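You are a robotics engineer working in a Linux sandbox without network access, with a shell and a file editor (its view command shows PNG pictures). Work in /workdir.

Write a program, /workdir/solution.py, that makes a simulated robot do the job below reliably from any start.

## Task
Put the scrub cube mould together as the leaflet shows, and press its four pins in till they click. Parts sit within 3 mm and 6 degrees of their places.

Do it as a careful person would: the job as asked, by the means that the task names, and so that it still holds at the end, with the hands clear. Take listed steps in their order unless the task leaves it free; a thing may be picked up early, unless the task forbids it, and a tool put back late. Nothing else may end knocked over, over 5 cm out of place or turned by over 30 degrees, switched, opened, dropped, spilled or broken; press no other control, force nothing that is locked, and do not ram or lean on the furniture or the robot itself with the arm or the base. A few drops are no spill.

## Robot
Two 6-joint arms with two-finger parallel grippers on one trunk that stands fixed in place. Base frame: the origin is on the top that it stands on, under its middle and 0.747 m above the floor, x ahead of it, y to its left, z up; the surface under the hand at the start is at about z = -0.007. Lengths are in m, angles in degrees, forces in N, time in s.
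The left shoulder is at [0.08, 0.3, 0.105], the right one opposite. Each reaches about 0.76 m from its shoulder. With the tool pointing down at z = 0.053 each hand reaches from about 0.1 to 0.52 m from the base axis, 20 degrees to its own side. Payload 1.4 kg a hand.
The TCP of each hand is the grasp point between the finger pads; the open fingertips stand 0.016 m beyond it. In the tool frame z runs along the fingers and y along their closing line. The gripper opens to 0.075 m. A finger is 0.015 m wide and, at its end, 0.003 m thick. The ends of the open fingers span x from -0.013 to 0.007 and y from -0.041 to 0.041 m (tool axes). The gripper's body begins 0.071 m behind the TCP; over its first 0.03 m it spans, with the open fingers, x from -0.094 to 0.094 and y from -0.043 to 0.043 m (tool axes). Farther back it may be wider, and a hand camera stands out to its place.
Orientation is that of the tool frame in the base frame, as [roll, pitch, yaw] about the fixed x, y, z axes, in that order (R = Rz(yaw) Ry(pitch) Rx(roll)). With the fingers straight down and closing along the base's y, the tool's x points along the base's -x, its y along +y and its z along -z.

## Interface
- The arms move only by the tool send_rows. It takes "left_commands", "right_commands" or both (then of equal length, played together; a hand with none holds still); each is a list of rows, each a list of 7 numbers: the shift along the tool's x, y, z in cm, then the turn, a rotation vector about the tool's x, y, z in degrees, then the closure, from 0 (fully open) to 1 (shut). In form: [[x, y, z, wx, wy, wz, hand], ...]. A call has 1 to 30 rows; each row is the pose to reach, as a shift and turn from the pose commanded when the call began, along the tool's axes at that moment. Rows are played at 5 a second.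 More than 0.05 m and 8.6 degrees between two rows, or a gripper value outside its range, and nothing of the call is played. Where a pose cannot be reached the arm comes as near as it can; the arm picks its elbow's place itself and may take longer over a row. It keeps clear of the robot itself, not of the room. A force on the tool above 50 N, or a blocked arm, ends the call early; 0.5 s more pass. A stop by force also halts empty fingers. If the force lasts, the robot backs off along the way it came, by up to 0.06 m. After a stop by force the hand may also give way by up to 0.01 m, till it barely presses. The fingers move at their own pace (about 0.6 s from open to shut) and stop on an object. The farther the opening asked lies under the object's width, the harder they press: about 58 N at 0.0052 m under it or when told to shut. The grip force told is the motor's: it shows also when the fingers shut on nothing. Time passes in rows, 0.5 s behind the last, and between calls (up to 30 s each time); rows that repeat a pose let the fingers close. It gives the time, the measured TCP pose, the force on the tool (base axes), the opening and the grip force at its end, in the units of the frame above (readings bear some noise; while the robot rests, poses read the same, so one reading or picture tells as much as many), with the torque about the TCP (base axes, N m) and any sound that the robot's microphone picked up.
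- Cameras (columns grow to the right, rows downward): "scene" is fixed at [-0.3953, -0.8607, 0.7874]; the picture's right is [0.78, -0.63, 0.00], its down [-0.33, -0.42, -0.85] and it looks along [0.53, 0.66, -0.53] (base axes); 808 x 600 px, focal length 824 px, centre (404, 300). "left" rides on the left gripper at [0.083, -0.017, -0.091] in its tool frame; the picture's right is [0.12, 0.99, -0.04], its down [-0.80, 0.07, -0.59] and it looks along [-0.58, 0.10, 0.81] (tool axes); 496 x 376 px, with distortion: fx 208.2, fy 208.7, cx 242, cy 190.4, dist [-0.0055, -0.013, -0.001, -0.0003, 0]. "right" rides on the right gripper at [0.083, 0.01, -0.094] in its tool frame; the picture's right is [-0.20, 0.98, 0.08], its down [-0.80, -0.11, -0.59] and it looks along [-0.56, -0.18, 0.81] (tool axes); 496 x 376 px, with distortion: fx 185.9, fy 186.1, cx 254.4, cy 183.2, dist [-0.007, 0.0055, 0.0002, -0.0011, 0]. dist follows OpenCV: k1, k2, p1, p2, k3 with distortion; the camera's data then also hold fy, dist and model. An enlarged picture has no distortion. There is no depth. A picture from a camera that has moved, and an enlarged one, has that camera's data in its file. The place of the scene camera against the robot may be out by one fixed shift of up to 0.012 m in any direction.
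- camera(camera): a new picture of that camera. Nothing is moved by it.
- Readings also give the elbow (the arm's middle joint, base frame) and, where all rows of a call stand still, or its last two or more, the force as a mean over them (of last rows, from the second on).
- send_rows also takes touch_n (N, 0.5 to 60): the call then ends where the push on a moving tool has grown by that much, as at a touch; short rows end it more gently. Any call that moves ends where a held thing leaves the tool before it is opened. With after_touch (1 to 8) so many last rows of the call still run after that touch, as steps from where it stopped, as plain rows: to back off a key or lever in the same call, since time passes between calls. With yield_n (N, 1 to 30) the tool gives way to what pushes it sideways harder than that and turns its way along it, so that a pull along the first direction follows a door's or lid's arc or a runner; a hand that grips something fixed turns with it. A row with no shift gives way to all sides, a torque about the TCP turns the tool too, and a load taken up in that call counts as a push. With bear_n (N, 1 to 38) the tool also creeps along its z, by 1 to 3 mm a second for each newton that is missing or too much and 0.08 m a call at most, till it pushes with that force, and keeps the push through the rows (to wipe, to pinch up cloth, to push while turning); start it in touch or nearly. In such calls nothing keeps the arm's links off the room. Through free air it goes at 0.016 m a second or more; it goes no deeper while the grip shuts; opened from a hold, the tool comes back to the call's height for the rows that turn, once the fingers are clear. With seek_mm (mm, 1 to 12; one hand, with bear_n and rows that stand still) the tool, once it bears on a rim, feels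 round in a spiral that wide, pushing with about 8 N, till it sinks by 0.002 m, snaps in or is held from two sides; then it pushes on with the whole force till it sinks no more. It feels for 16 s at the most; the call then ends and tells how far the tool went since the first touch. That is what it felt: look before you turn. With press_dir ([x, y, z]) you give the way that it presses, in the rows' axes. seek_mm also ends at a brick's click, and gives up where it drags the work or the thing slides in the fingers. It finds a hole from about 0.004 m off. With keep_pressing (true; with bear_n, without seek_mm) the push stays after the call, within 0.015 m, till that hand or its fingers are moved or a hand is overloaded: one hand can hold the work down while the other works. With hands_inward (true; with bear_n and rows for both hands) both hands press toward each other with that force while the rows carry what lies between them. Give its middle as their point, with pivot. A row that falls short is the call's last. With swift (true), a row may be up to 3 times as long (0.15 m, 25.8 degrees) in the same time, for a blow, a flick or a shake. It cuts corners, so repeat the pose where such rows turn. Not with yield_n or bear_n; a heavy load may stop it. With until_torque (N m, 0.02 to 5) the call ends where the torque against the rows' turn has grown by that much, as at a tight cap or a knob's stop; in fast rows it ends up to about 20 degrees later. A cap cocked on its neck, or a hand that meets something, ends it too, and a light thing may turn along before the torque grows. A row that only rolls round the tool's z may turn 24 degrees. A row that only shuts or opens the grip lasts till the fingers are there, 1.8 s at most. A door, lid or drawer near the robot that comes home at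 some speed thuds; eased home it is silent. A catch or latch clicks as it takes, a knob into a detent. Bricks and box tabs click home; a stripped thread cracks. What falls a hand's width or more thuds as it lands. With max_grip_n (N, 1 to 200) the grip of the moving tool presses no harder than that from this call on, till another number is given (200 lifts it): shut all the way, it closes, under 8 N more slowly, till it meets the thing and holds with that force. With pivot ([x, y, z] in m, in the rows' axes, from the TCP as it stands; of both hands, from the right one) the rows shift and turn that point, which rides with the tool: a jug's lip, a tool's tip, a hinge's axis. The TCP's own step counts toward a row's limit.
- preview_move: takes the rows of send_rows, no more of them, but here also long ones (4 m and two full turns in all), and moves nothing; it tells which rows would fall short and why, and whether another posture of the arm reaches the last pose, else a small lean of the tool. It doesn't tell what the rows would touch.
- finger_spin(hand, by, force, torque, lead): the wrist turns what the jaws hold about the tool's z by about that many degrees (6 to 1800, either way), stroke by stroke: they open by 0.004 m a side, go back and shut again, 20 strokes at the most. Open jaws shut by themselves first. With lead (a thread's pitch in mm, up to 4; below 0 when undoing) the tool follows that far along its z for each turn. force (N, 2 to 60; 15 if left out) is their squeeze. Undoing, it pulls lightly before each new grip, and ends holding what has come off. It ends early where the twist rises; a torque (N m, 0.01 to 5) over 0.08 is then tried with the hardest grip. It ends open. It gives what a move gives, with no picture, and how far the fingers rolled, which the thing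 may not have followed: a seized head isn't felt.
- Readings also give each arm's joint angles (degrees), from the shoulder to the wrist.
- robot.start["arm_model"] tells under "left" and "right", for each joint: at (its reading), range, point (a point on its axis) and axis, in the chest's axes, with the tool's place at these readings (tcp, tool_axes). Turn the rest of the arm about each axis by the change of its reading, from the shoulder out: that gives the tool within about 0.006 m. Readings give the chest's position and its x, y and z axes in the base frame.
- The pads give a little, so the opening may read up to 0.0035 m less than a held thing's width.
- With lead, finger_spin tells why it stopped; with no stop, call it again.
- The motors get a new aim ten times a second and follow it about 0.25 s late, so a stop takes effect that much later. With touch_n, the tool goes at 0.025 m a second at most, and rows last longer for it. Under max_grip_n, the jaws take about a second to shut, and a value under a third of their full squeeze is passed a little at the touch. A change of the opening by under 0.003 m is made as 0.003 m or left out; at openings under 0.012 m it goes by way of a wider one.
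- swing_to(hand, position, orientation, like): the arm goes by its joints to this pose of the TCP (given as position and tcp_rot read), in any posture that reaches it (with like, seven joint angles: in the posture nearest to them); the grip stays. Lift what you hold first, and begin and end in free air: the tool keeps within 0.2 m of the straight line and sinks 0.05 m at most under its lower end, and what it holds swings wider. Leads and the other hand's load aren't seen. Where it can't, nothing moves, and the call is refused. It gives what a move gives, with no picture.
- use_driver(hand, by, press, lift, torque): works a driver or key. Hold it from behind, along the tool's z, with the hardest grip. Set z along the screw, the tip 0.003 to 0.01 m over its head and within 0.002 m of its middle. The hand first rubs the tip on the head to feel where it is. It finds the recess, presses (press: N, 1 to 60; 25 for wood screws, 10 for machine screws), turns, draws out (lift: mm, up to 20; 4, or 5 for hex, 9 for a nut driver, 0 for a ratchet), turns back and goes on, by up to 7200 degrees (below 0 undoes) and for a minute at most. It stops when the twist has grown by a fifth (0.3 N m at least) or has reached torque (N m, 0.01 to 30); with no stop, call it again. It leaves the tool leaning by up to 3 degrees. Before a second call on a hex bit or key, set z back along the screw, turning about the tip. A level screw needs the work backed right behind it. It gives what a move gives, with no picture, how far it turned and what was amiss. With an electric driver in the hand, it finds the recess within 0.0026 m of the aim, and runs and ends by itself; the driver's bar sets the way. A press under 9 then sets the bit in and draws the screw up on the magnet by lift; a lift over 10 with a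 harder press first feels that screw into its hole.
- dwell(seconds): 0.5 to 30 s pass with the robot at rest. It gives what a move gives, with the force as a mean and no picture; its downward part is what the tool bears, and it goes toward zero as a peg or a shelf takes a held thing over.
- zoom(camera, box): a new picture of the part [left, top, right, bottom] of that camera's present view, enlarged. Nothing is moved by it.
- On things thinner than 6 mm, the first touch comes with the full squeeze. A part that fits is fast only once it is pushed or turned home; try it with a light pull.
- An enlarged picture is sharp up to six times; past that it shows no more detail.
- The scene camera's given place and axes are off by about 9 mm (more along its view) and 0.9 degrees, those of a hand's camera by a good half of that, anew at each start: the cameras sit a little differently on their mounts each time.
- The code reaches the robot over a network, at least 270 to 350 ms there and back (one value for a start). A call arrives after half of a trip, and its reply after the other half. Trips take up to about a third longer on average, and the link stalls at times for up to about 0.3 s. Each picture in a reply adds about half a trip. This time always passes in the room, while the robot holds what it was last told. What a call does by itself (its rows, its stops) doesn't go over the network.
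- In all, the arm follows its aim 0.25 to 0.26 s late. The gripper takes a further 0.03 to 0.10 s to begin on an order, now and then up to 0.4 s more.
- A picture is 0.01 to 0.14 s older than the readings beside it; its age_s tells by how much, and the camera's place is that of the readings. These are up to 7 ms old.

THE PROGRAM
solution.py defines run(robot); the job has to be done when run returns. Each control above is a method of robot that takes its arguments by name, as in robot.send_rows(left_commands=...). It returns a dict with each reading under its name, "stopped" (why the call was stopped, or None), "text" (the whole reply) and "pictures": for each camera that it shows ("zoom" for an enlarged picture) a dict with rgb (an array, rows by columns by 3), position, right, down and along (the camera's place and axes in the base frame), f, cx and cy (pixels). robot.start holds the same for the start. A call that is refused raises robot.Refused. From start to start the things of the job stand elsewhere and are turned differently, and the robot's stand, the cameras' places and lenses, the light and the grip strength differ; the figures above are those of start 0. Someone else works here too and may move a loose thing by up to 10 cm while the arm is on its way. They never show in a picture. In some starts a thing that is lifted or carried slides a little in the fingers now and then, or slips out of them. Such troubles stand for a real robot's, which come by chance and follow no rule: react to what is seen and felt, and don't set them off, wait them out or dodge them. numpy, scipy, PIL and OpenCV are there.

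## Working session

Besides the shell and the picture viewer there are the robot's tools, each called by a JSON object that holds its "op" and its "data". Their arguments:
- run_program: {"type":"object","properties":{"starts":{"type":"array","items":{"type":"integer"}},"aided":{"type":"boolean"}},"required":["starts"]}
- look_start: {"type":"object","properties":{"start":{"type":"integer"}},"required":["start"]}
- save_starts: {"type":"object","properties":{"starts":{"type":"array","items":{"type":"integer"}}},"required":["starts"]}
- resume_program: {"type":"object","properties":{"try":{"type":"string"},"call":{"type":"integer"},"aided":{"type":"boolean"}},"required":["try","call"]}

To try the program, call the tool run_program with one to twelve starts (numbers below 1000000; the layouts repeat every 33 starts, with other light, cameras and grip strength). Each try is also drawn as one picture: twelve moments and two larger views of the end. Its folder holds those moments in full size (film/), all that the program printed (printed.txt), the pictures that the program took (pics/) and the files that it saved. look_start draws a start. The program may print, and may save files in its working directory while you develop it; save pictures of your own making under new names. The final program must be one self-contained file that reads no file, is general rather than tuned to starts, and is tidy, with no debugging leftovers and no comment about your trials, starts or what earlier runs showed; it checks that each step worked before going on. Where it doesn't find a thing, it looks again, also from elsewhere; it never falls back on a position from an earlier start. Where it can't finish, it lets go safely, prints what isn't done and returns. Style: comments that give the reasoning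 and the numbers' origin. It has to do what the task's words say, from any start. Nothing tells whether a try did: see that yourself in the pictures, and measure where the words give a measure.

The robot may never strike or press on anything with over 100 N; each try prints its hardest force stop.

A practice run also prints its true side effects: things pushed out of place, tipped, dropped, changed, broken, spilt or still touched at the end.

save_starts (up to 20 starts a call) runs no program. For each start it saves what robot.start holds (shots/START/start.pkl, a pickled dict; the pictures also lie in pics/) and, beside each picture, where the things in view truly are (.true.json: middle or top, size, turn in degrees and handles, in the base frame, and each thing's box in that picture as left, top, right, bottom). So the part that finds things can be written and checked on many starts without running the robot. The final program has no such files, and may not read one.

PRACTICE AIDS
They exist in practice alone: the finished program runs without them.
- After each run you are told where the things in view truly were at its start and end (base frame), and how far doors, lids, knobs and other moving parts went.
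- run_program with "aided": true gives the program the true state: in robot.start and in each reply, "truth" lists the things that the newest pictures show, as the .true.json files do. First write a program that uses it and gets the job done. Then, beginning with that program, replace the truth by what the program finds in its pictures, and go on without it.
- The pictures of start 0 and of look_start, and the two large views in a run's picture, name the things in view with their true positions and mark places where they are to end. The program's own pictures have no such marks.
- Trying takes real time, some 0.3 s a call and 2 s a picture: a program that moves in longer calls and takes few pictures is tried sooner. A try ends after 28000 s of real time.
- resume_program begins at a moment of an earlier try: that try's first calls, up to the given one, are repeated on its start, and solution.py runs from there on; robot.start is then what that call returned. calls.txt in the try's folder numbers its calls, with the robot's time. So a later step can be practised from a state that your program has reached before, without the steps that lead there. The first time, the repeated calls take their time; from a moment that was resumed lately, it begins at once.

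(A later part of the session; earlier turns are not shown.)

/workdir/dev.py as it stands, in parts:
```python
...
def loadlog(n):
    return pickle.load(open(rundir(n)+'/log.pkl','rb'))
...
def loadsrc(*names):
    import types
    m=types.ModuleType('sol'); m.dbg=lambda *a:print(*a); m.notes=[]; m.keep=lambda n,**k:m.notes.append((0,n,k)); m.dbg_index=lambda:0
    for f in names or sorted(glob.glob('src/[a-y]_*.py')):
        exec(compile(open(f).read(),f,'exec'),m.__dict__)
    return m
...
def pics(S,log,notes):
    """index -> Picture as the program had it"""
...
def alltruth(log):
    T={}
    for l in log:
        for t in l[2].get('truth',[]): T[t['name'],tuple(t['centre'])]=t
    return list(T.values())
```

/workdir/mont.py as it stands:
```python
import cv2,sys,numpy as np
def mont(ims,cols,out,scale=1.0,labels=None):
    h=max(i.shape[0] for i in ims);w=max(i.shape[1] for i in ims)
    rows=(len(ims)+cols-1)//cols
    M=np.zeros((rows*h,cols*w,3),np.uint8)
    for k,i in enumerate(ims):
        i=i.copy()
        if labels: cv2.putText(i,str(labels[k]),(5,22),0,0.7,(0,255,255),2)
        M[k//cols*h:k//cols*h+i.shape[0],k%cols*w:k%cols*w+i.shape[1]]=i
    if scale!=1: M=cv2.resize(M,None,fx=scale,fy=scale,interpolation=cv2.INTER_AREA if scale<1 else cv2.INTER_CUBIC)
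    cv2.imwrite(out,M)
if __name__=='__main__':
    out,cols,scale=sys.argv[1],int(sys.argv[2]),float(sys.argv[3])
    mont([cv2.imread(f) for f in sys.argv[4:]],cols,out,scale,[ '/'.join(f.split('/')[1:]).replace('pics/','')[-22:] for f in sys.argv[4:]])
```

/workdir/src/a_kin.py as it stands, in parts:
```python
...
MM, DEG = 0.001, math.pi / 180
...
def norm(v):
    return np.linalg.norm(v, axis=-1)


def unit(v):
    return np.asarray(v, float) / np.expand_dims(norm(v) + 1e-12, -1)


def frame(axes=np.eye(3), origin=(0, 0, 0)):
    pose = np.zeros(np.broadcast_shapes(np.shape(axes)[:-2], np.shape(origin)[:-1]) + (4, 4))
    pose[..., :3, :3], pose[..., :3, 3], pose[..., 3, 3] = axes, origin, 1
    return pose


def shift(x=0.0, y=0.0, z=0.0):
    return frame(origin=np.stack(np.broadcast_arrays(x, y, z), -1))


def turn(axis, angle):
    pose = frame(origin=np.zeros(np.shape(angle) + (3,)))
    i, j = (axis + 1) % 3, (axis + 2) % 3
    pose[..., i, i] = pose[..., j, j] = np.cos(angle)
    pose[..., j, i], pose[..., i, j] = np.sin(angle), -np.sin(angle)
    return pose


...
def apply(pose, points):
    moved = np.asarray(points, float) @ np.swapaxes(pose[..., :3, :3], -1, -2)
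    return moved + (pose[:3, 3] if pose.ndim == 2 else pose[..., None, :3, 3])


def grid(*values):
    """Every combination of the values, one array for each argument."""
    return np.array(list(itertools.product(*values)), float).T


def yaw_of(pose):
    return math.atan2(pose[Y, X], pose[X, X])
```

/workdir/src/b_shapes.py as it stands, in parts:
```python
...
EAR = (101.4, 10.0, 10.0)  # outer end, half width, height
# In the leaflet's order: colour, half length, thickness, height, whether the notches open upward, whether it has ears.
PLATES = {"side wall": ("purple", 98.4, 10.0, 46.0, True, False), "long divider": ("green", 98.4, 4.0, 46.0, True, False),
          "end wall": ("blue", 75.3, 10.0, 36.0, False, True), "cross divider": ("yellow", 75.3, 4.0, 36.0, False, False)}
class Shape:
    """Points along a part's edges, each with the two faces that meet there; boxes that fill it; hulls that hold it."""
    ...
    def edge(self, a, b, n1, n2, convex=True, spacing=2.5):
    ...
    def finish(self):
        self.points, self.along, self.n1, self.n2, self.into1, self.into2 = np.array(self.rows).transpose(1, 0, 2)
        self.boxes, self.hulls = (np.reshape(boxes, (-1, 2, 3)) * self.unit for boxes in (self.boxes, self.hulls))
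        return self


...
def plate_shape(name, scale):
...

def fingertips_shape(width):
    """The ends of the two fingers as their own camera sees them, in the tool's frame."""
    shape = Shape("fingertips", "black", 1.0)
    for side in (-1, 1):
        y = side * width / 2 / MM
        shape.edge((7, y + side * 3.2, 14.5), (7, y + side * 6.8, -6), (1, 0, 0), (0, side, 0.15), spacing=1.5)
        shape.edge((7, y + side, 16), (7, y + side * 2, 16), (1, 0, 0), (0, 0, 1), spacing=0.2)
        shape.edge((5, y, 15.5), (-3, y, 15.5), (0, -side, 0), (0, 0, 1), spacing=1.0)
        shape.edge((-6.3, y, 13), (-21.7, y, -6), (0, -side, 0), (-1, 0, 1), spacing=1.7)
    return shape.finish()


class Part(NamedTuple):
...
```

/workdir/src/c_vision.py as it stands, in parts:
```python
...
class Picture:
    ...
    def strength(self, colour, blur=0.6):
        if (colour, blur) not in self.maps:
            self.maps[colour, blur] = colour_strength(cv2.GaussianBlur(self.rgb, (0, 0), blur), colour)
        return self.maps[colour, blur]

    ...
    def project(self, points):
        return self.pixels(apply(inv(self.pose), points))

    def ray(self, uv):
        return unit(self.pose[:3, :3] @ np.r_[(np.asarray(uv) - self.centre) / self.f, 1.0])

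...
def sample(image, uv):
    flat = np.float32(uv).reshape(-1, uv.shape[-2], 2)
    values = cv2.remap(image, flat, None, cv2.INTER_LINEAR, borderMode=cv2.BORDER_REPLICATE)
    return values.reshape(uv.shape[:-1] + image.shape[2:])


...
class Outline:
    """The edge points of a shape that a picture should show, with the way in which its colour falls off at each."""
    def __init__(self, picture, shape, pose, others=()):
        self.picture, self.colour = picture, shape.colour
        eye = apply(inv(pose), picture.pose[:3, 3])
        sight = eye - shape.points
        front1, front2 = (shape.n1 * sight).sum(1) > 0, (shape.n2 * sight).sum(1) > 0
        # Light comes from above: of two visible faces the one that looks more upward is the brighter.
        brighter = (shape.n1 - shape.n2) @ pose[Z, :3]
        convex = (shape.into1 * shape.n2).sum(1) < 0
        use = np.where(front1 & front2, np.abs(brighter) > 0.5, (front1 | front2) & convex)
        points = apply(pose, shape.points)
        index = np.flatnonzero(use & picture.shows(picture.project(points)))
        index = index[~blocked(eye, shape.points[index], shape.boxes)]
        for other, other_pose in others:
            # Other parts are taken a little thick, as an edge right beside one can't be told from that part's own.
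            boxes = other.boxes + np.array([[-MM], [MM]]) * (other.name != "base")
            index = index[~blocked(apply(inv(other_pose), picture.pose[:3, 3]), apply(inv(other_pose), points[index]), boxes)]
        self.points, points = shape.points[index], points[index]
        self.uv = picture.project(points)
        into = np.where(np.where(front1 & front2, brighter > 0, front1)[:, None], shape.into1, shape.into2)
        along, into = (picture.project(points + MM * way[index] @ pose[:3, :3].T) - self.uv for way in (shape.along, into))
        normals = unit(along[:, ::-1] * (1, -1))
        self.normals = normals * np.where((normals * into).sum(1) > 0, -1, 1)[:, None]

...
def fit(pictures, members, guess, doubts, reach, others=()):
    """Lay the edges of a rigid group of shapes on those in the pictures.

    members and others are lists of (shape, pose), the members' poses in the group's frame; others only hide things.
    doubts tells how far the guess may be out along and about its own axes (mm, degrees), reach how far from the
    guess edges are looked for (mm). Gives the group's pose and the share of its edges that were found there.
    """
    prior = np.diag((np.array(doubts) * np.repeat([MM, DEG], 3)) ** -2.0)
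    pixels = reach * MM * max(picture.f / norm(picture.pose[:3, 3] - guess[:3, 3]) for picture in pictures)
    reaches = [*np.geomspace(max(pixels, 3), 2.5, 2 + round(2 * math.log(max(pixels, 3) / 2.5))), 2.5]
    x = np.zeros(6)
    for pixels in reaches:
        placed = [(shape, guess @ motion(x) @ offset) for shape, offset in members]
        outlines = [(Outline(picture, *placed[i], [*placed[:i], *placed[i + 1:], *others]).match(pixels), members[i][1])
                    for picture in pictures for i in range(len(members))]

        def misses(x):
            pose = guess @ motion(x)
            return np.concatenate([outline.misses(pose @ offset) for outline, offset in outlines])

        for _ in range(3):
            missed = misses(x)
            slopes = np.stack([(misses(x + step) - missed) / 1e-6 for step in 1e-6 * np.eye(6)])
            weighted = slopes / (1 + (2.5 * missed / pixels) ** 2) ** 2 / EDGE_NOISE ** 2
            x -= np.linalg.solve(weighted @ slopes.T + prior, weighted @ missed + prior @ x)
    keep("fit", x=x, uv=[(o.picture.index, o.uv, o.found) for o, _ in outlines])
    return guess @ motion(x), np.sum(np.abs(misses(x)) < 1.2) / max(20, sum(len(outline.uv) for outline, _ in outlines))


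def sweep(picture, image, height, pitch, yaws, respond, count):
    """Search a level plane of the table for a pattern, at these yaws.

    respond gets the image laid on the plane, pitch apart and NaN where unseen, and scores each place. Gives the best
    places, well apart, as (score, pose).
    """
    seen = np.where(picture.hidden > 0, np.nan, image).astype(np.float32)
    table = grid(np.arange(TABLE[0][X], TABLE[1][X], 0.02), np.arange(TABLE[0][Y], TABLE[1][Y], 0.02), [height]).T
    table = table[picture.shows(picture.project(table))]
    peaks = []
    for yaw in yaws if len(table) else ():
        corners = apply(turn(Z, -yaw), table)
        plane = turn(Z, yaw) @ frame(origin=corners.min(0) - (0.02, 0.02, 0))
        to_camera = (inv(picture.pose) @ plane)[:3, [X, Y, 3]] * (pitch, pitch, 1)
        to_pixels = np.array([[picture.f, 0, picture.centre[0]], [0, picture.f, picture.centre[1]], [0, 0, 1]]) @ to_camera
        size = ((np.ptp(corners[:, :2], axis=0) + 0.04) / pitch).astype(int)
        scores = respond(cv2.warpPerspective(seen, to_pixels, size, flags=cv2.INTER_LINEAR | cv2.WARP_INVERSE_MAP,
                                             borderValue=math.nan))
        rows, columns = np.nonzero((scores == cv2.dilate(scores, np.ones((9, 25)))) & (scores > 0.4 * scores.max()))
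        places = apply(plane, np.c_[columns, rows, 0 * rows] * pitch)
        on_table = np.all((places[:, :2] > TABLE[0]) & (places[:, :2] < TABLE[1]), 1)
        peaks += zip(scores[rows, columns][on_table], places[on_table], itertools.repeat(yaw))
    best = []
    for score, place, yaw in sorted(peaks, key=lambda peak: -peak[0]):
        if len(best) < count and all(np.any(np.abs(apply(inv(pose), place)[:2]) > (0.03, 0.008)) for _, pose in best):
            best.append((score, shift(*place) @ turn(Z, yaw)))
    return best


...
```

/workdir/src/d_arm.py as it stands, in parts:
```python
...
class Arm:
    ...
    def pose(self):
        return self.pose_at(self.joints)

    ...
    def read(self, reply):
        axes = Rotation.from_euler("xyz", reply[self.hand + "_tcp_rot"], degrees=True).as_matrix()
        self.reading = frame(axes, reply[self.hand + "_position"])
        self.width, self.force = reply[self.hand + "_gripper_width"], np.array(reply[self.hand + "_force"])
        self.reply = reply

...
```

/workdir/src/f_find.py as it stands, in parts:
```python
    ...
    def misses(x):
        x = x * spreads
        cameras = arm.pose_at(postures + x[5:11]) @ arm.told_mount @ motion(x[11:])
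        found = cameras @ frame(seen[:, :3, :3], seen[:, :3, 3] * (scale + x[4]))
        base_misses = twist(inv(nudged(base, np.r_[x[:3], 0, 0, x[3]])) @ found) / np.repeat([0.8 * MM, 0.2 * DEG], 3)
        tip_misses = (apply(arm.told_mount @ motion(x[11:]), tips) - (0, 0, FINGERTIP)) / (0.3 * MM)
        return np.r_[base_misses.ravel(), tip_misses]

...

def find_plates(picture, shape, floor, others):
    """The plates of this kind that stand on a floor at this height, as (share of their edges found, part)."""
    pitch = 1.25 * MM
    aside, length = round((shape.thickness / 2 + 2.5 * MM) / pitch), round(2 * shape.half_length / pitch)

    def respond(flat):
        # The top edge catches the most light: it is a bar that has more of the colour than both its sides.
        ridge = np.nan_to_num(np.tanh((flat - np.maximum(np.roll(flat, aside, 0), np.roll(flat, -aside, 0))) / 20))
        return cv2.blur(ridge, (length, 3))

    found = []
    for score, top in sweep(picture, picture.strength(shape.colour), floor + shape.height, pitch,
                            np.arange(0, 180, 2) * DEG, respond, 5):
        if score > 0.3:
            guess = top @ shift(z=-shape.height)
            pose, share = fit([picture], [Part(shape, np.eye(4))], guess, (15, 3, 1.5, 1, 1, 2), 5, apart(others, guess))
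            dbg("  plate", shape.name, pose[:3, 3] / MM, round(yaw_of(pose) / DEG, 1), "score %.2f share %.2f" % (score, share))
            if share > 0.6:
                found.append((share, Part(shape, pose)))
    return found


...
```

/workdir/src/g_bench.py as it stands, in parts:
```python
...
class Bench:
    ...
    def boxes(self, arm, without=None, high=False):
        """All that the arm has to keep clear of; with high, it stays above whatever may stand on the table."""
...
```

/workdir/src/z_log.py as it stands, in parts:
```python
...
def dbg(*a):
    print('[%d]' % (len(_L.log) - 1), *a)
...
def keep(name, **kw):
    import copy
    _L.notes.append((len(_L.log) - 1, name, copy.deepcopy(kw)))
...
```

View /workdir/v/m1.png

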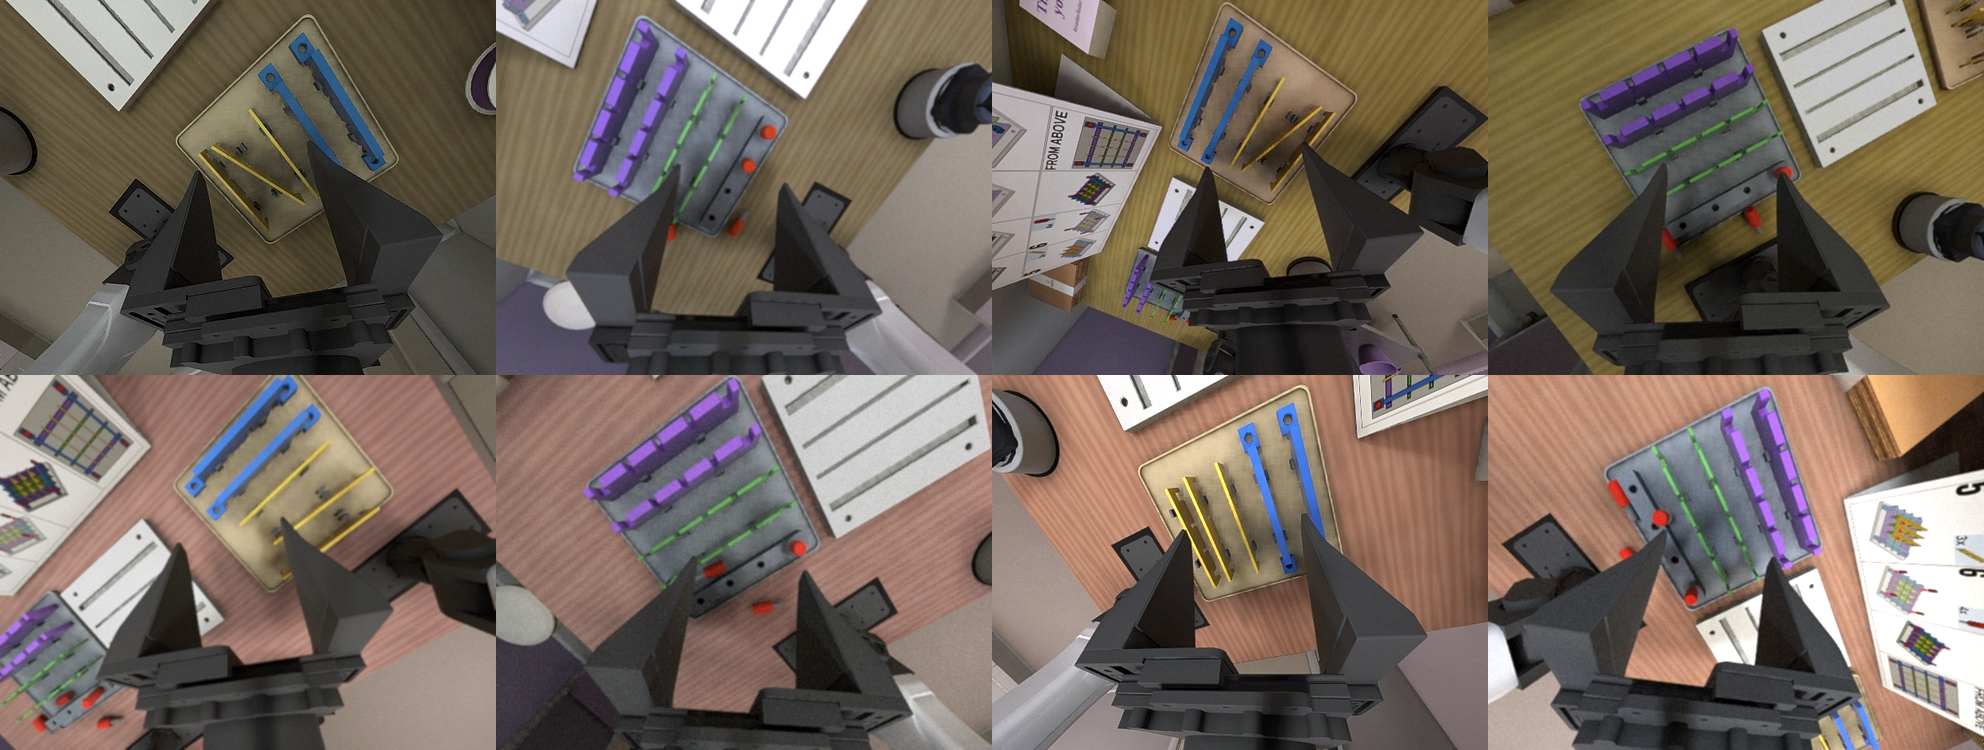

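View /workdir/v/m2.png

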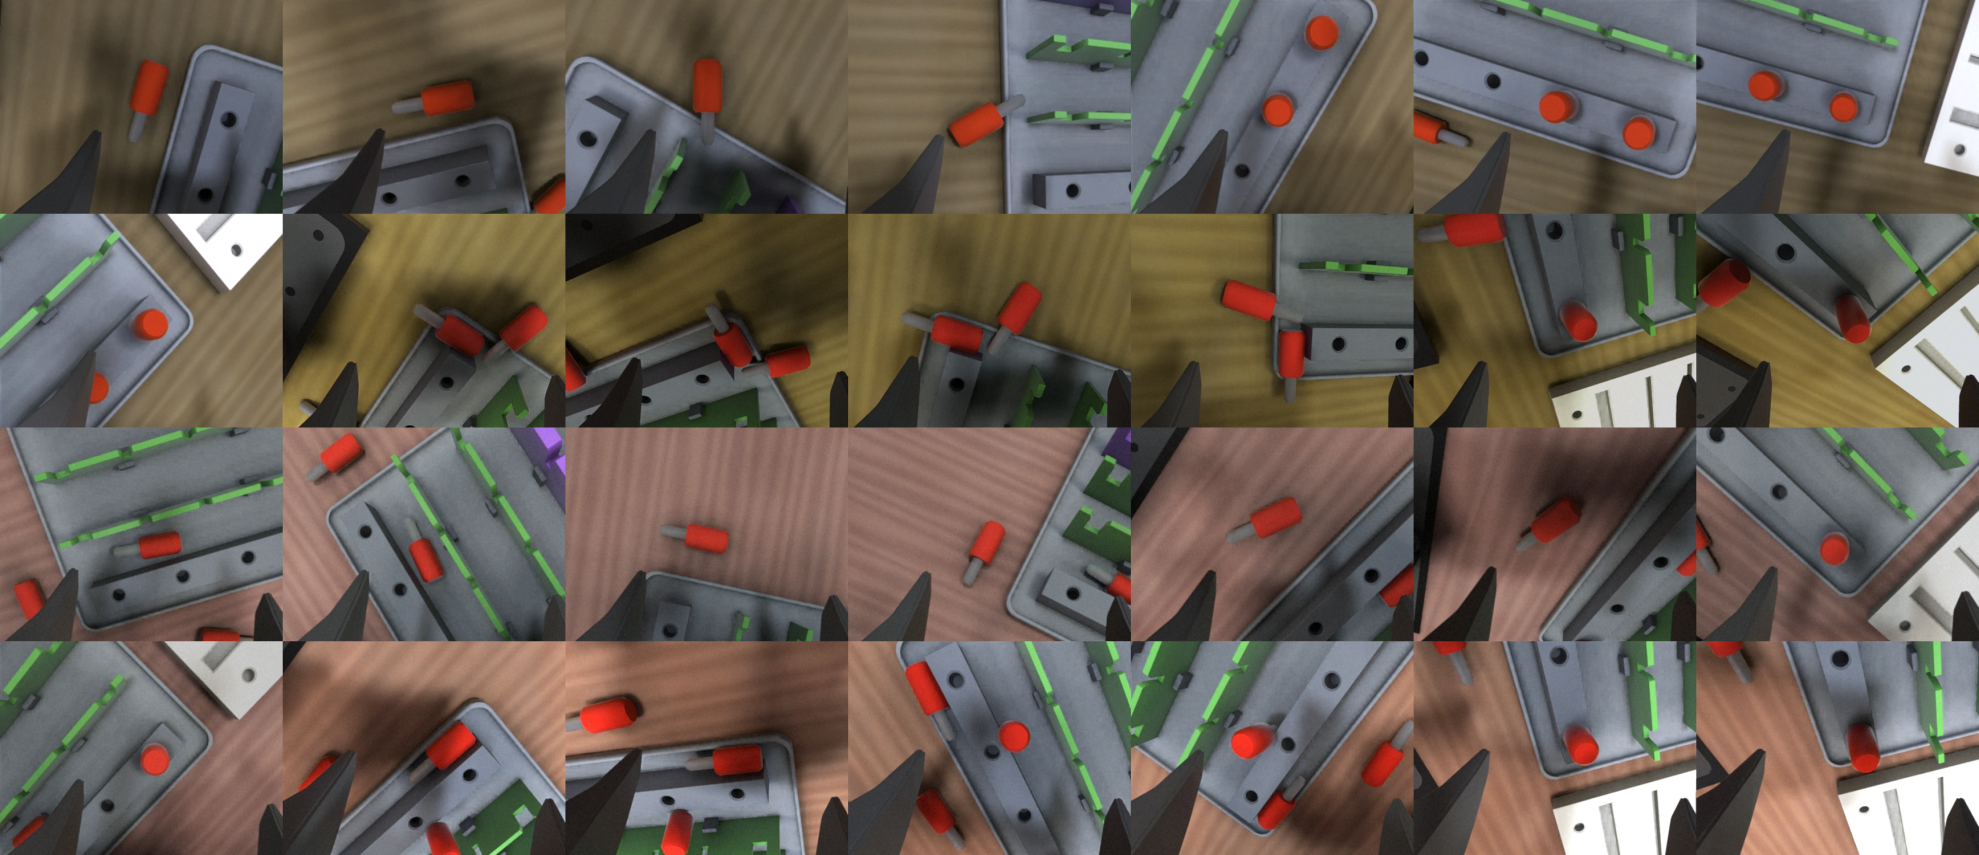

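```bash
cd /workdir && cat > exp/k5.py <<'EOF'
import sys,time; sys.path.insert(0,'.')
from dev import *
S=loadsrc(); globals().update({k:v for k,v in S.__dict__.items() if k[0]!='_' and k!='notes'})
np.set_printoptions(precision=1); L=[]; S.dbg=lambda *a:L.append(a)
for s in (12,18,5,27):
    log,notes=loadlog('runs/010_start%d'%s); P=pics(S,log,notes); T=alltruth(log); tb=[t for t in T if t['name']=='mould base'][0]
    for i,n,k in notes:
        if n=='calib': c=k
        if n=='survey':
            p=P[i]; out=[]; t0=time.time()
            for name in PLATES:
                sh=plate_shape(name,c['scale']); L.clear(); find_plates(p,sh,c['base'][2,3]-13*sh.unit,[])
                for l in L:
                    e=min((l[2][:2]-c['base'][:2,3]*1000-(np.array(t['centre'])-tb['centre'])[:2]*1000 for t in T if t['name']==name),key=norm)
                    out.append('%s%s %s/%s'%(name[0],'' if norm(e)<9 else '!%d,%d'%tuple(e),l[4][7:10],l[4][-4:]))
            print(s,i,'%.1fs'%(time.time()-t0),' '.join(out))
EOF
python3 exp/k5.py
cat > exp/k6.py <<'EOF'
import sys,time; sys.path.insert(0,'.')
from dev import *
S=loadsrc(); globals().update({k:v for k,v in S.__dict__.items() if k[0]!='_' and k!='notes'})
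ims=[]
for s,j,z in ((5,2,9),(12,0,9),(5,3,9)):
    log,notes=loadlog('runs/010_start%d'%s); P=pics(S,log,notes); c=[k for i,n,k in notes if n=='calib'][-1]; u=c['scale']*MM
    p=P[[i for i,n,k in notes if n=='pin'][j]]; h=c['base'][2,3]+(z-18)*u
    yy,xx=np.nonzero(p.strength('red')>80); m=norm(np.c_[xx,yy]-(248,188))<90; R=np.array([p.ray(q) for q in np.c_[xx,yy][m]]); W=p.pose[:3,3]+R*((h-p.pose[2,3])/R[:,2])[:,None]
    ax=np.linalg.svd(W-W.mean(0),full_matrices=False)[2][0]; T=shift(*W.mean(0))@turn(Z,math.atan2(ax[1],ax[0]))
    g=np.dstack([*np.meshgrid(np.arange(-40,40,.125)*u,np.arange(-15,15,.125)*u),np.zeros((240,640))])
    im=np.clip(sample(p.rgb,p.project(apply(T,g)))*1.2,0,255).astype(np.uint8)[:,:,::-1].copy()
    for x in range(0,640,40):
        for y in range(0,240,40): cv2.circle(im,(x,y),1,(255,255,0),-1)
    ims.append(im)
mont(ims,3,'v/m1.png')
EOF
python3 exp/k6.py
```

```text
12 25 0.9s e .00/0.79 e!5,51 .56/0.28 e!3,19 .54/0.40 e!5,48 .54/0.32 e!-3,-48 .50/0.31 c .89/0.82 c .80/1.00 c .79/0.63 c!-7,29 .53/0.52 c!5,38 .51/0.70
12 27 1.0s e .99/0.68 e .94/0.83 e!-2,-52 .61/0.42 e!7,51 .56/0.40 e!3,40 .54/0.35 c .94/0.76 c .93/1.00 c .70/0.56 c!2,38 .50/0.71 c!-5,-41 .42/0.40
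12 49 1.2s s .82/0.62 s!1,21 .62/0.42 s!-2,-22 .61/0.41 s!-4,-29 .52/0.24 s!2,62 .49/0.26 l!-4,-19 .66/0.71 l!-1,22 .55/0.80 l!-3,-40 .48/0.61 l!0,-12 .48/0.63 l!-7,-80 .46/0.50
12 51 1.3s s!-1,27 .82/0.36 s!-4,-7 .55/0.37 s!0,66 .52/0.20 s!-19,-95 .36/0.21 s!-1,107 .34/0.13 l .77/0.92 l .71/0.87 l!4,89 .31/0.49
18 26 2.6s s .95/0.86 s .83/0.74 s!3,-99 .56/0.52 s!3,79 .39/0.48 s!2,80 .39/0.55 e .00/0.64 e .98/0.75 e!-2,-33 .56/0.31 e!68,104 .49/0.17 e!98,114 .48/0.15 c .82/0.96 c .73/0.62 c .57/0.80 c!0,38 .39/0.75 c!-1,-35 .37/0.73
18 28 2.6s e .99/0.65 e!0,-19 .65/0.63 e!-2,-64 .64/0.30 e!0,37 .45/0.38 e!-4,-73 .43/0.29 c .77/0.98 c .69/0.72 c .52/0.66 c!7,24 .34/0.52 c!-1,-38 .33/0.72
18 52 1.3s s .75/0.84 s!3,25 .59/0.38 s!4,-18 .57/0.37 s!2,65 .39/0.35 s!5,-58 .37/0.32 l!4,-35 .67/0.73 l .67/0.93 l .64/0.83 l!4,-57 .39/0.44 l!1,37 .38/0.84 c!-2,309 .46/0.83 c!-13,507 .45/0.93 c!1,281 .44/0.97 c!32,497 .39/0.55 c!22,69 .33/0.57
18 54 1.4s s .81/0.81 s!3,-16 .69/0.39 s!1,29 .64/0.35 s!4,-58 .44/0.33 s!3,-56 .42/0.30 l .81/0.95 l .73/0.86 l!1,46 .38/0.70 l!4,-42 .38/0.68 l!3,-54 .38/0.46 c!-5,322 .48/0.68 c!0,309 .48/0.87 c!-14,527 .47/0.92 c!32,523 .45/0.73 c!3,211 .37/0.86
5 26 1.8s s!-1,-41 .68/0.54 s!-9,-90 .53/0.46 s!-19,-131 .48/0.37 s!-32,-173 .38/0.29 s .37/0.84 l!0,-30 .63/0.77 l .62/0.70 l!-7,-75 .42/0.47 l!7,37 .32/0.75 l!-11,-109 .32/0.67 e .00/0.67 e .99/0.68 e!0,42 .59/0.29 e!-2,-62 .48/0.42 e!0,70 .44/0.27 c .87/0.97 c .70/0.95 c!-8,-45 .68/0.71 c .51/0.51 c!0,-43 .40/0.71
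5 28 1.7s s!-9,-88 .52/0.43 s!-22,-149 .51/0.30 s!-1,-45 .39/0.52 s!-37,-197 .32/0.24 s!1,-12 .32/0.54 l!0,-25 .64/0.73 l!-9,-84 .46/0.47 l!-3,-42 .44/0.64 l!10,82 .42/0.87 l!-10,-93 .32/0.62 e .00/0.67 e .97/0.66 e!0,35 .61/0.29 e!-1,40 .56/0.35 e!-3,-67 .48/0.28 c .84/0.97 c .63/0.92 c!1,42 .43/0.76 c .42/0.54 c!0,-60 .38/0.62
5 52 1.1s s .84/0.82 s!3,25 .64/0.40 s!-1,-20 .61/0.44 s!8,68 .58/0.37 s!7,67 .45/0.34 l .89/0.91 l!-5,-20 .49/0.54 l!7,66 .42/0.56 l!-2,11 .41/0.65 l!-9,-66 .39/0.40 c!69,567 .35/0.87
5 54 1.3s s .88/0.82 s!-2,-16 .70/0.41 s!-6,-58 .58/0.38 s!2,29 .52/0.37 s!-7,-58 .51/0.33 l .83/0.85 l .78/0.92 l!6,69 .46/0.46 l!-6,-28 .44/0.65 l!-6,-60 .34/0.55 c!69,568 .37/0.86 c!17,573 .33/0.87
27 26 1.0s e .96/0.86 e!3,20 .65/0.39 e!4,57 .65/0.42 e!4,61 .48/0.32 e!-2,-72 .44/0.29 c .93/0.62 c .91/0.67 c .65/0.67 c!3,40 .40/0.47 c!4,58 .39/0.38
27 28 1.2s e .00/0.63 e .00/0.66 e!5,34 .64/0.40 e!-2,-46 .60/0.26 e!1,-39 .56/0.60 c .86/0.96 c .62/0.72 c .58/0.63 c!1,43 .40/0.72 c!-3,-53 .40/0.72
27 52 1.4s s .81/0.78 s .63/0.84 s!5,68 .55/0.38 s!2,33 .42/0.41 s!5,68 .40/0.46 l .80/0.94 l .77/0.78 l!-1,36 .49/0.54 l!-7,-52 .42/0.48 l!8,110 .35/0.64 e .51/0.82 e!132,104 .37/0.10 e!139,164 .32/0.11 e!129,409 .30/0.08
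27 54 1.1s s!0,14 .53/0.42 s!3,45 .53/0.51 s!-1,-18 .53/0.41 s!-5,-62 .35/0.43 l .61/0.92 l!1,33 .61/0.63 l!7,109 .35/0.40 l!4,71 .34/0.47 e!29,558 .35/0.26 e!31,584 .35/0.19 e!136,399 .34/0.07 e!34,616 .32/0.14 e!47,636 .32/0.27
```

View /workdir/v/m1.png

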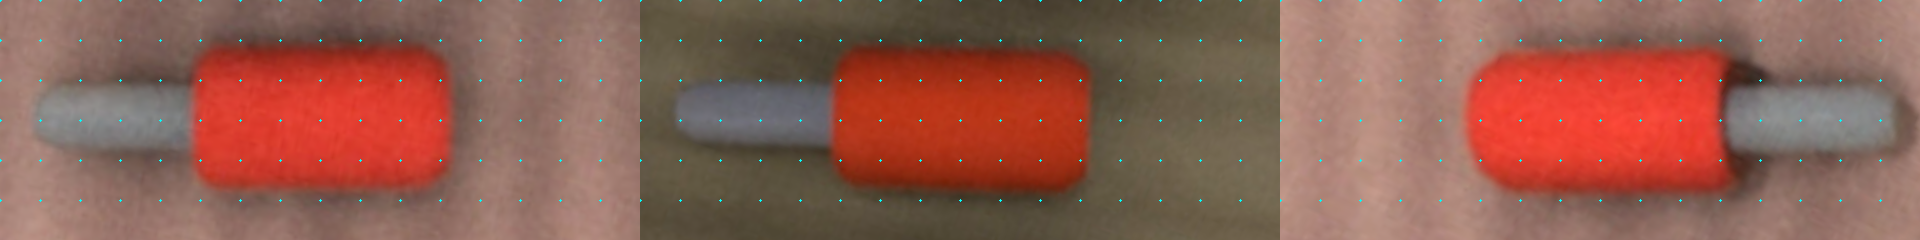

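```bash
cd /workdir && python3 - <<'EOF'
s=open('src/b_shapes.py').read()
s=s.replace('''# In the leaflet's order''','''# Pin: origin in the middle of its head, z toward the head's top. The head's profile is given as (radius, z).
PIN_HEAD = [(7.5, -16.0), (9.0, -14.5), (9.0, 12.5), (6.7, 16.0)]
PIN_TIP, SHAFT_RADIUS = -35.7, 4.0
# In the leaflet's order''')
s=s.replace('''def fingertips_shape''','''def pin_shape(scale):
    """Only the red head has edges here; the grey shaft doesn't stand out against the grey tray."""
    shape = Shape("pin", "red", scale)
    rim = [(r, 0, z) for r, z in PIN_HEAD]
    normals = [(0, 0, -1), *[(dz, 0, -dr) for dr, dz in np.diff(PIN_HEAD, axis=0)], (0, 0, 1)]
    for angle in np.arange(0, 360, 10) * DEG:
        here, following = (apply(turn(Z, angle + step * DEG), rim) for step in (0, 10))
        before, after = (apply(turn(Z, angle + step * DEG), normals) for step in (-5, 5))
        for i in range(len(rim)):
            shape.edge(here[i], following[i], after[i], after[i + 1], spacing=0.7)
            if i:
                shape.edge(here[i - 1], here[i], before[i], after[i], spacing=0.7)
    shape.boxes.append([(-6, -6, -15), (6, 6, 13)])
    shape.hulls += [[(-8.5, -8.5, -16), (8.5, 8.5, 16)], [(-SHAFT_RADIUS, -SHAFT_RADIUS, PIN_TIP), (SHAFT_RADIUS, SHAFT_RADIUS, -16)]]
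    shape.thickness = 2 * PIN_HEAD[1][0] * shape.unit
    return shape.finish()


def fingertips_shape''')
open('src/b_shapes.py','w').write(s)
s=open('src/c_vision.py').read()
s=s.replace("np.abs(brighter) > 0.5, (front1","(np.abs(brighter) > 0.5) & (shape.name != \"pin\"), (front1")
s=s.replace("> (0.03, 0.008))","> (0.11, 0.008))")
open('src/c_vision.py','w').write(s)
s=open('src/f_find.py').read()
s=s[:s.index("\n\ndef find_plates")]
s+='''

def find_plates(picture, shape, floor, others, yaws=np.arange(0, 180, 2) * DEG):
    """The plates of this kind that stand on a floor at this height, as (how well they were seen, part)."""
    pitch = 1.25 * MM
    aside = round((shape.thickness / 2 + 2.5 * MM) / pitch)
    beyond = np.abs(np.arange(-100, 101)) * pitch - shape.half_length
    pattern = np.float32([(beyond < 0) * 1.0 - ((beyond > 0) & (beyond < 0.015))] * 3) / (3 * np.sum(beyond < 0))

    def respond(flat):
        # The top edge catches the most light: it is a bar with more of the colour than both its sides, by much more
        # than the 10 levels of the table's grain. What is hidden counts a little for it.
        ridge = flat - np.maximum(np.roll(flat, aside, 0), np.roll(flat, -aside, 0))
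        return cv2.filter2D(np.nan_to_num(np.clip((ridge - 10) / 20, -0.3, 1), nan=0.2), -1, pattern)

    found = []
    for score, top in sweep(picture, picture.strength(shape.colour), floor + shape.height, pitch, yaws, respond, 5):
        guess = top @ shift(z=-shape.height)
        if score > 0.42 and not any(same_place(guess, part.pose) for _, part in found):
            pose, share = fit([picture], [Part(shape, np.eye(4))], guess, (15, 3, 1.5, 1, 1, 2), 5,
                              [part for part in others if not same_place(guess, part.pose)])
            dbg("  plate", shape.name, pose[:3, 3] / MM, round(yaw_of(pose) / DEG, 1), "score %.2f share %.2f" % (score, share))
            if share > 0.45:
                found.append((score, Part(shape, pose)))
    return found


def same_place(pose, other):
    """Whether two plates at these poses would stand in each other."""
    return np.all(np.abs(apply(inv(pose), other[:3, 3])[:2]) < (0.11, 0.009))


def red_spots(picture):
    """The middles, in pixels, of the red patches that are large enough to be heads of pins."""
    rgb = cv2.GaussianBlur(picture.rgb, (0, 0), 1.0)
    red = (picture.strength("red", 1.0) > 15 + 0.4 * rgb[..., 0]) & (picture.hidden == 0)
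    _, _, stats, middles = cv2.connectedComponentsWithStats(np.uint8(red))
    return middles[1:][stats[1:, cv2.CC_STAT_AREA] > (0.007 / 0.35 * picture.f) ** 2]


def find_pin(picture, shape, spot, table, others):
    """The pose of the pin whose head shows round this pixel, and the share of its outline that was found."""
    ray = picture.ray(spot)
    # First the outline of many attitudes, heights and small shifts is laid on the picture, for red just inside it and
    # none just outside.
    tilt, yaw = np.c_[[0, 0], grid([30, 60], np.arange(0, 360, 30)), grid([90], np.arange(0, 180, 15))] * DEG
    red = np.minimum(picture.strength("red", 1.0) / (15 + 0.6 * picture.rgb[..., 0]), 1)
    shifts = grid(*[np.arange(-6, 7, 1.5) * MM] * 2).T
    guesses = []
    for attitude, height in itertools.product(turn(Z, yaw) @ turn(Y, tilt), (0.012, 0.043)):
        distance = (table + height - picture.pose[Z, 3]) / ray[Z]
        guess = frame(origin=picture.pose[:3, 3] + distance * ray) @ attitude
        outline, size = Outline(picture, shape, guess, others), picture.f / distance
        if len(outline.uv) > 30:
            inside, outside = (sample(red, outline.uv + size * (shifts[:, None] + step * outline.normals)) for step in (-1.5 * MM, 1.5 * MM))
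            scores = (inside - outside).mean(1)
            guesses.append((scores.max(), frame(origin=picture.pose[:3, :2] @ shifts[scores.argmax()]) @ guess))
    guesses.sort(key=lambda guess: -guess[0])
    # The head's top has the larger chamfer, so its outline tells which way round it lies.
    results = [fit([picture], [Part(shape, np.eye(4))], guess @ turn(Y, flip), (8, 8, 8, 15, 15, 0.01), 3, others)
               for _, guess in guesses[:4] for flip in (0, math.pi)]
    keep("pins", results=results)
    return max(results, key=lambda result: result[1], default=(None, 0.0))
'''
open('src/f_find.py','w').write(s)
s=open('src/c_vision.py').read()
s=s.replace("np.sum(np.abs(misses(x)) < 1.2) / max","np.sum(1 / (1 + (misses(x) / 1.4) ** 4)) / max")
open('src/c_vision.py','w').write(s)
EOF
python3 exp/k5.py
cat > exp/k7.py <<'EOF'
import sys,time; sys.path.insert(0,'.')
from dev import *
S=loadsrc(); globals().update({k:v for k,v in S.__dict__.items() if k[0]!='_' and k!='notes'})
np.set_printoptions(precision=1); D=[]
for s in (12,18,5,27):
    log,notes=loadlog('runs/010_start%d'%s); P=pics(S,log,notes); c=[k for i,n,k in notes if n=='calib'][-1]; sh=pin_shape(c['scale']); tb=[t for t in alltruth(log) if t['name']=='mould base'][0]
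    for i,n,k in notes:
        if n=='pin':
            p=P[i]; t=k['t']; t0=time.time(); sp=red_spots(p); sp=sp[norm(sp-p.project(np.array(t['centre'])+c['base'][:3,3]-tb['centre'])).argmin()]
            pose,share=find_pin(p,sh,sp,c['base'][2,3]-18*sh.unit,[]); res=[k for _,n,k in S.notes if n=='pins'][-1]['results']
            rival=max([r[1] for r in res if r[0][:3,2]@pose[:3,2]<0.7],default=0)
            e=apply(pose,(0,0,-9.85*sh.unit))-c['base'][:3,3]+(0,0,9*sh.unit)-(np.array(t['centre'])-tb['centre'])
            print(s,i,e*1000,'tilt %d/%d yaw %d/%d share %.2f rival %.2f %.1fs'%(math.acos(pose[2,2])/DEG,t['tilt'],math.atan2(pose[1,2],pose[0,2])/DEG,t['yaw'],share,rival,time.time()-t0))
            if share>.85 and abs(math.acos(pose[2,2])/DEG-t['tilt'])<12: D.append((p,pose,c['scale'],pose[2,3]-e[2]))
if len(sys.argv)>1:
  x=np.r_[7.5,1.5,9,3.5,6.7,16]
  def mk(x,sc): S.PIN_HEAD=[(x[0],-x[5]),(x[2],x[1]-x[5]),(x[2],x[5]-x[3]),(x[4],x[5])]; return pin_shape(sc)
  def cost(x):
    o=[]
    for p,pose,sc,z in D:
        g=pose.copy(); r=unit(g[:3,3]-p.pose[:3,3]); 
        T,sh=fit([p],[Part(mk(x,sc),np.eye(4))],g,(8,8,8,15,15,.01),1); o.append((sh,(T[2,3]-z)*1000))
    return np.mean(o,0),np.std(o,0)
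  np.set_printoptions(precision=3)
  for it in range(2):
    for j in (0,1,2,3,4):
        c=[(cost(x+d*np.eye(6)[j]*(.3 if j==2 else 1))[0][0],d) for d in (-.5,-.25,0,.25,.5)]; x[j]+=max(c)[1]*(.3 if j==2 else 1)
    print(x,cost(x))
EOF
python3 exp/k7.py 1
```

```text
12 25 6.6s e .99/0.81 e!2,13 .61/0.42 c .90/0.82 c .87/1.00 c .68/0.64
12 27 5.5s e .97/0.85 e .96/0.47 c .01/0.77 c .93/0.99 c .74/0.56
12 49 11.8s s .86/0.73 s .74/0.75 l .61/0.89 l .55/0.87
12 51 8.9s s .81/0.75 s .43/0.70 l .75/0.90 l .67/0.89
18 26 18.7s s .98/0.87 s .83/0.64 e .99/0.81 e .97/0.48 c .81/0.95 c .58/0.65 c .55/0.81
18 28 22.8s e .94/0.69 e!0,-19 .70/0.60 c .68/0.97 c .56/0.73 c .55/0.78
18 52 8.2s s .79/0.85 s .70/0.83 l .65/0.94 l .61/0.85
18 54 7.6s s .83/0.82 s .73/0.84 l .73/0.95 l .64/0.88
5 26 10.2s s .74/0.77 s .49/0.86 e .00/0.73 e .99/0.68 c .87/0.95 c .77/0.95 c .66/0.54
5 28 9.4s s!-7,-76 .52/0.44 s .44/0.76 e .03/0.70 e!-1,-10 .94/0.44 c .84/0.95 c .66/0.92 c .47/0.57
5 52 6.9s s .86/0.82 s .71/0.81 l .90/0.90 l .48/0.80
5 54 6.7s s .91/0.83 s .77/0.79 l .82/0.87 l .70/0.91
27 26 7.5s e .99/0.88 e!2,16 .71/0.41 e!160,66 .50/0.08 c .95/0.64 c .92/0.68 c .78/0.66
27 28 7.3s e .03/0.68 e .00/0.65 c .90/0.97 c .75/0.72 c .69/0.64
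27 52 12.5s s .83/0.81 s .71/0.83 l .75/0.92 l .73/0.82 e .58/0.83
27 54 9.0s s .63/0.85 l .58/0.92
12 55 [-3.4  3.2 -8.4] tilt 88/90 yaw 81/172 share 0.96 rival 0.91 0.1s
12 57 [-1.  21.8 -6.2] tilt 85/90 yaw -100/172 share 0.92 rival 0.91 0.1s
12 59 [-4.9  2.4 -6.7] tilt 98/100 yaw 114/26 share 0.99 rival 0.86 0.1s
12 62 [ -5.2  -0.  -10.4] tilt 96/100 yaw 114/26 share 0.96 rival 0.95 0.1s
12 64 [-2.  -0.9 24.3] tilt 176/0 yaw 110/-94 share 0.96 rival 0.96 0.1s
12 68 [-0.1  0.6  7.4] tilt 8/0 yaw -58/-94 share 0.97 rival 0.96 0.1s
12 70 [ 2.5  0.5 26.8] tilt 176/0 yaw -171/-94 share 0.99 rival 0.98 0.1s
12 74 [-2.5 -0.2  3.1] tilt 7/0 yaw 54/-94 share 0.99 rival 0.99 0.1s
18 59 [4.9 4.9 2.5] tilt 98/91 yaw 0/-84 share 0.84 rival 0.83 0.1s
18 61 [3.4 5.6 4.3] tilt 97/91 yaw 0/-84 share 0.85 rival 0.82 0.1s
18 63 [ 3.9  4.1 -3.8] tilt 99/102 yaw 75/136 share 0.98 rival 0.85 0.1s
18 67 [ 2.6  3.8 -5. ] tilt 96/102 yaw 75/136 share 0.98 rival 0.85 0.1s
18 71 [ 3.5 -0.  17.2] tilt 178/0 yaw -81/-87 share 0.89 rival 0.88 0.1s
18 73 [ 3.6  3.8 20.5] tilt 159/0 yaw -113/-87 share 0.83 rival 0.83 0.1s
5 57 [ -3.1   2.8 -12.7] tilt 82/90 yaw -101/76 share 0.96 rival 0.96 0.1s
5 61 [ -6.5 -15.5  -9.7] tilt 83/90 yaw 76/76 share 0.95 rival 0.90 0.1s
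5 63 [-2.8  5.6 -7.3] tilt 88/90 yaw -5/85 share 0.99 rival 0.96 0.1s
5 67 [-0.4  5.6 -5.2] tilt 99/90 yaw -3/85 share 0.86 rival 0.85 0.1s
5 71 [-2.7  3.  -8.8] tilt 85/90 yaw 61/-28 share 0.97 rival 0.95 0.1s
5 73 [-1.3  1.2 -5.1] tilt 90/90 yaw 61/-28 share 0.89 rival 0.83 0.1s
5 75 [ 0.7  0.8 24.2] tilt 174/0 yaw -164/-96 share 0.96 rival 0.96 0.1s
5 79 [-2.2  3.3  2.4] tilt 5/0 yaw -40/-96 share 0.98 rival 0.98 0.1s
27 57 [-1.5  2.5 -2.2] tilt 90/92 yaw 84/8 share 0.96 rival 0.96 0.1s
27 59 [ 0.9 22.2 -2.9] tilt 85/92 yaw -98/8 share 0.94 rival 0.92 0.1s
27 61 [-2.  -1.4 -9. ] tilt 7/4 yaw 62/178 share 0.90 rival 0.89 0.1s
27 65 [ 0.2  1.3 18.4] tilt 171/4 yaw 85/178 share 0.89 rival 0.81 0.1s
27 68 [-0.4  1.4 19.9] tilt 176/0 yaw -101/-95 share 0.93 rival 0.92 0.1s
27 70 [-0.9  1.4  1.3] tilt 1/0 yaw 58/-95 share 0.85 rival 0.83 0.1s
[ 7.75   2.     9.075  3.     6.95  16.   ] (array([ 0.954, -6.245]), array([0.038, 5.405]))
[ 7.75   2.     9.075  3.     6.95  16.   ] (array([ 0.954, -6.245]), array([0.038, 5.405]))
```

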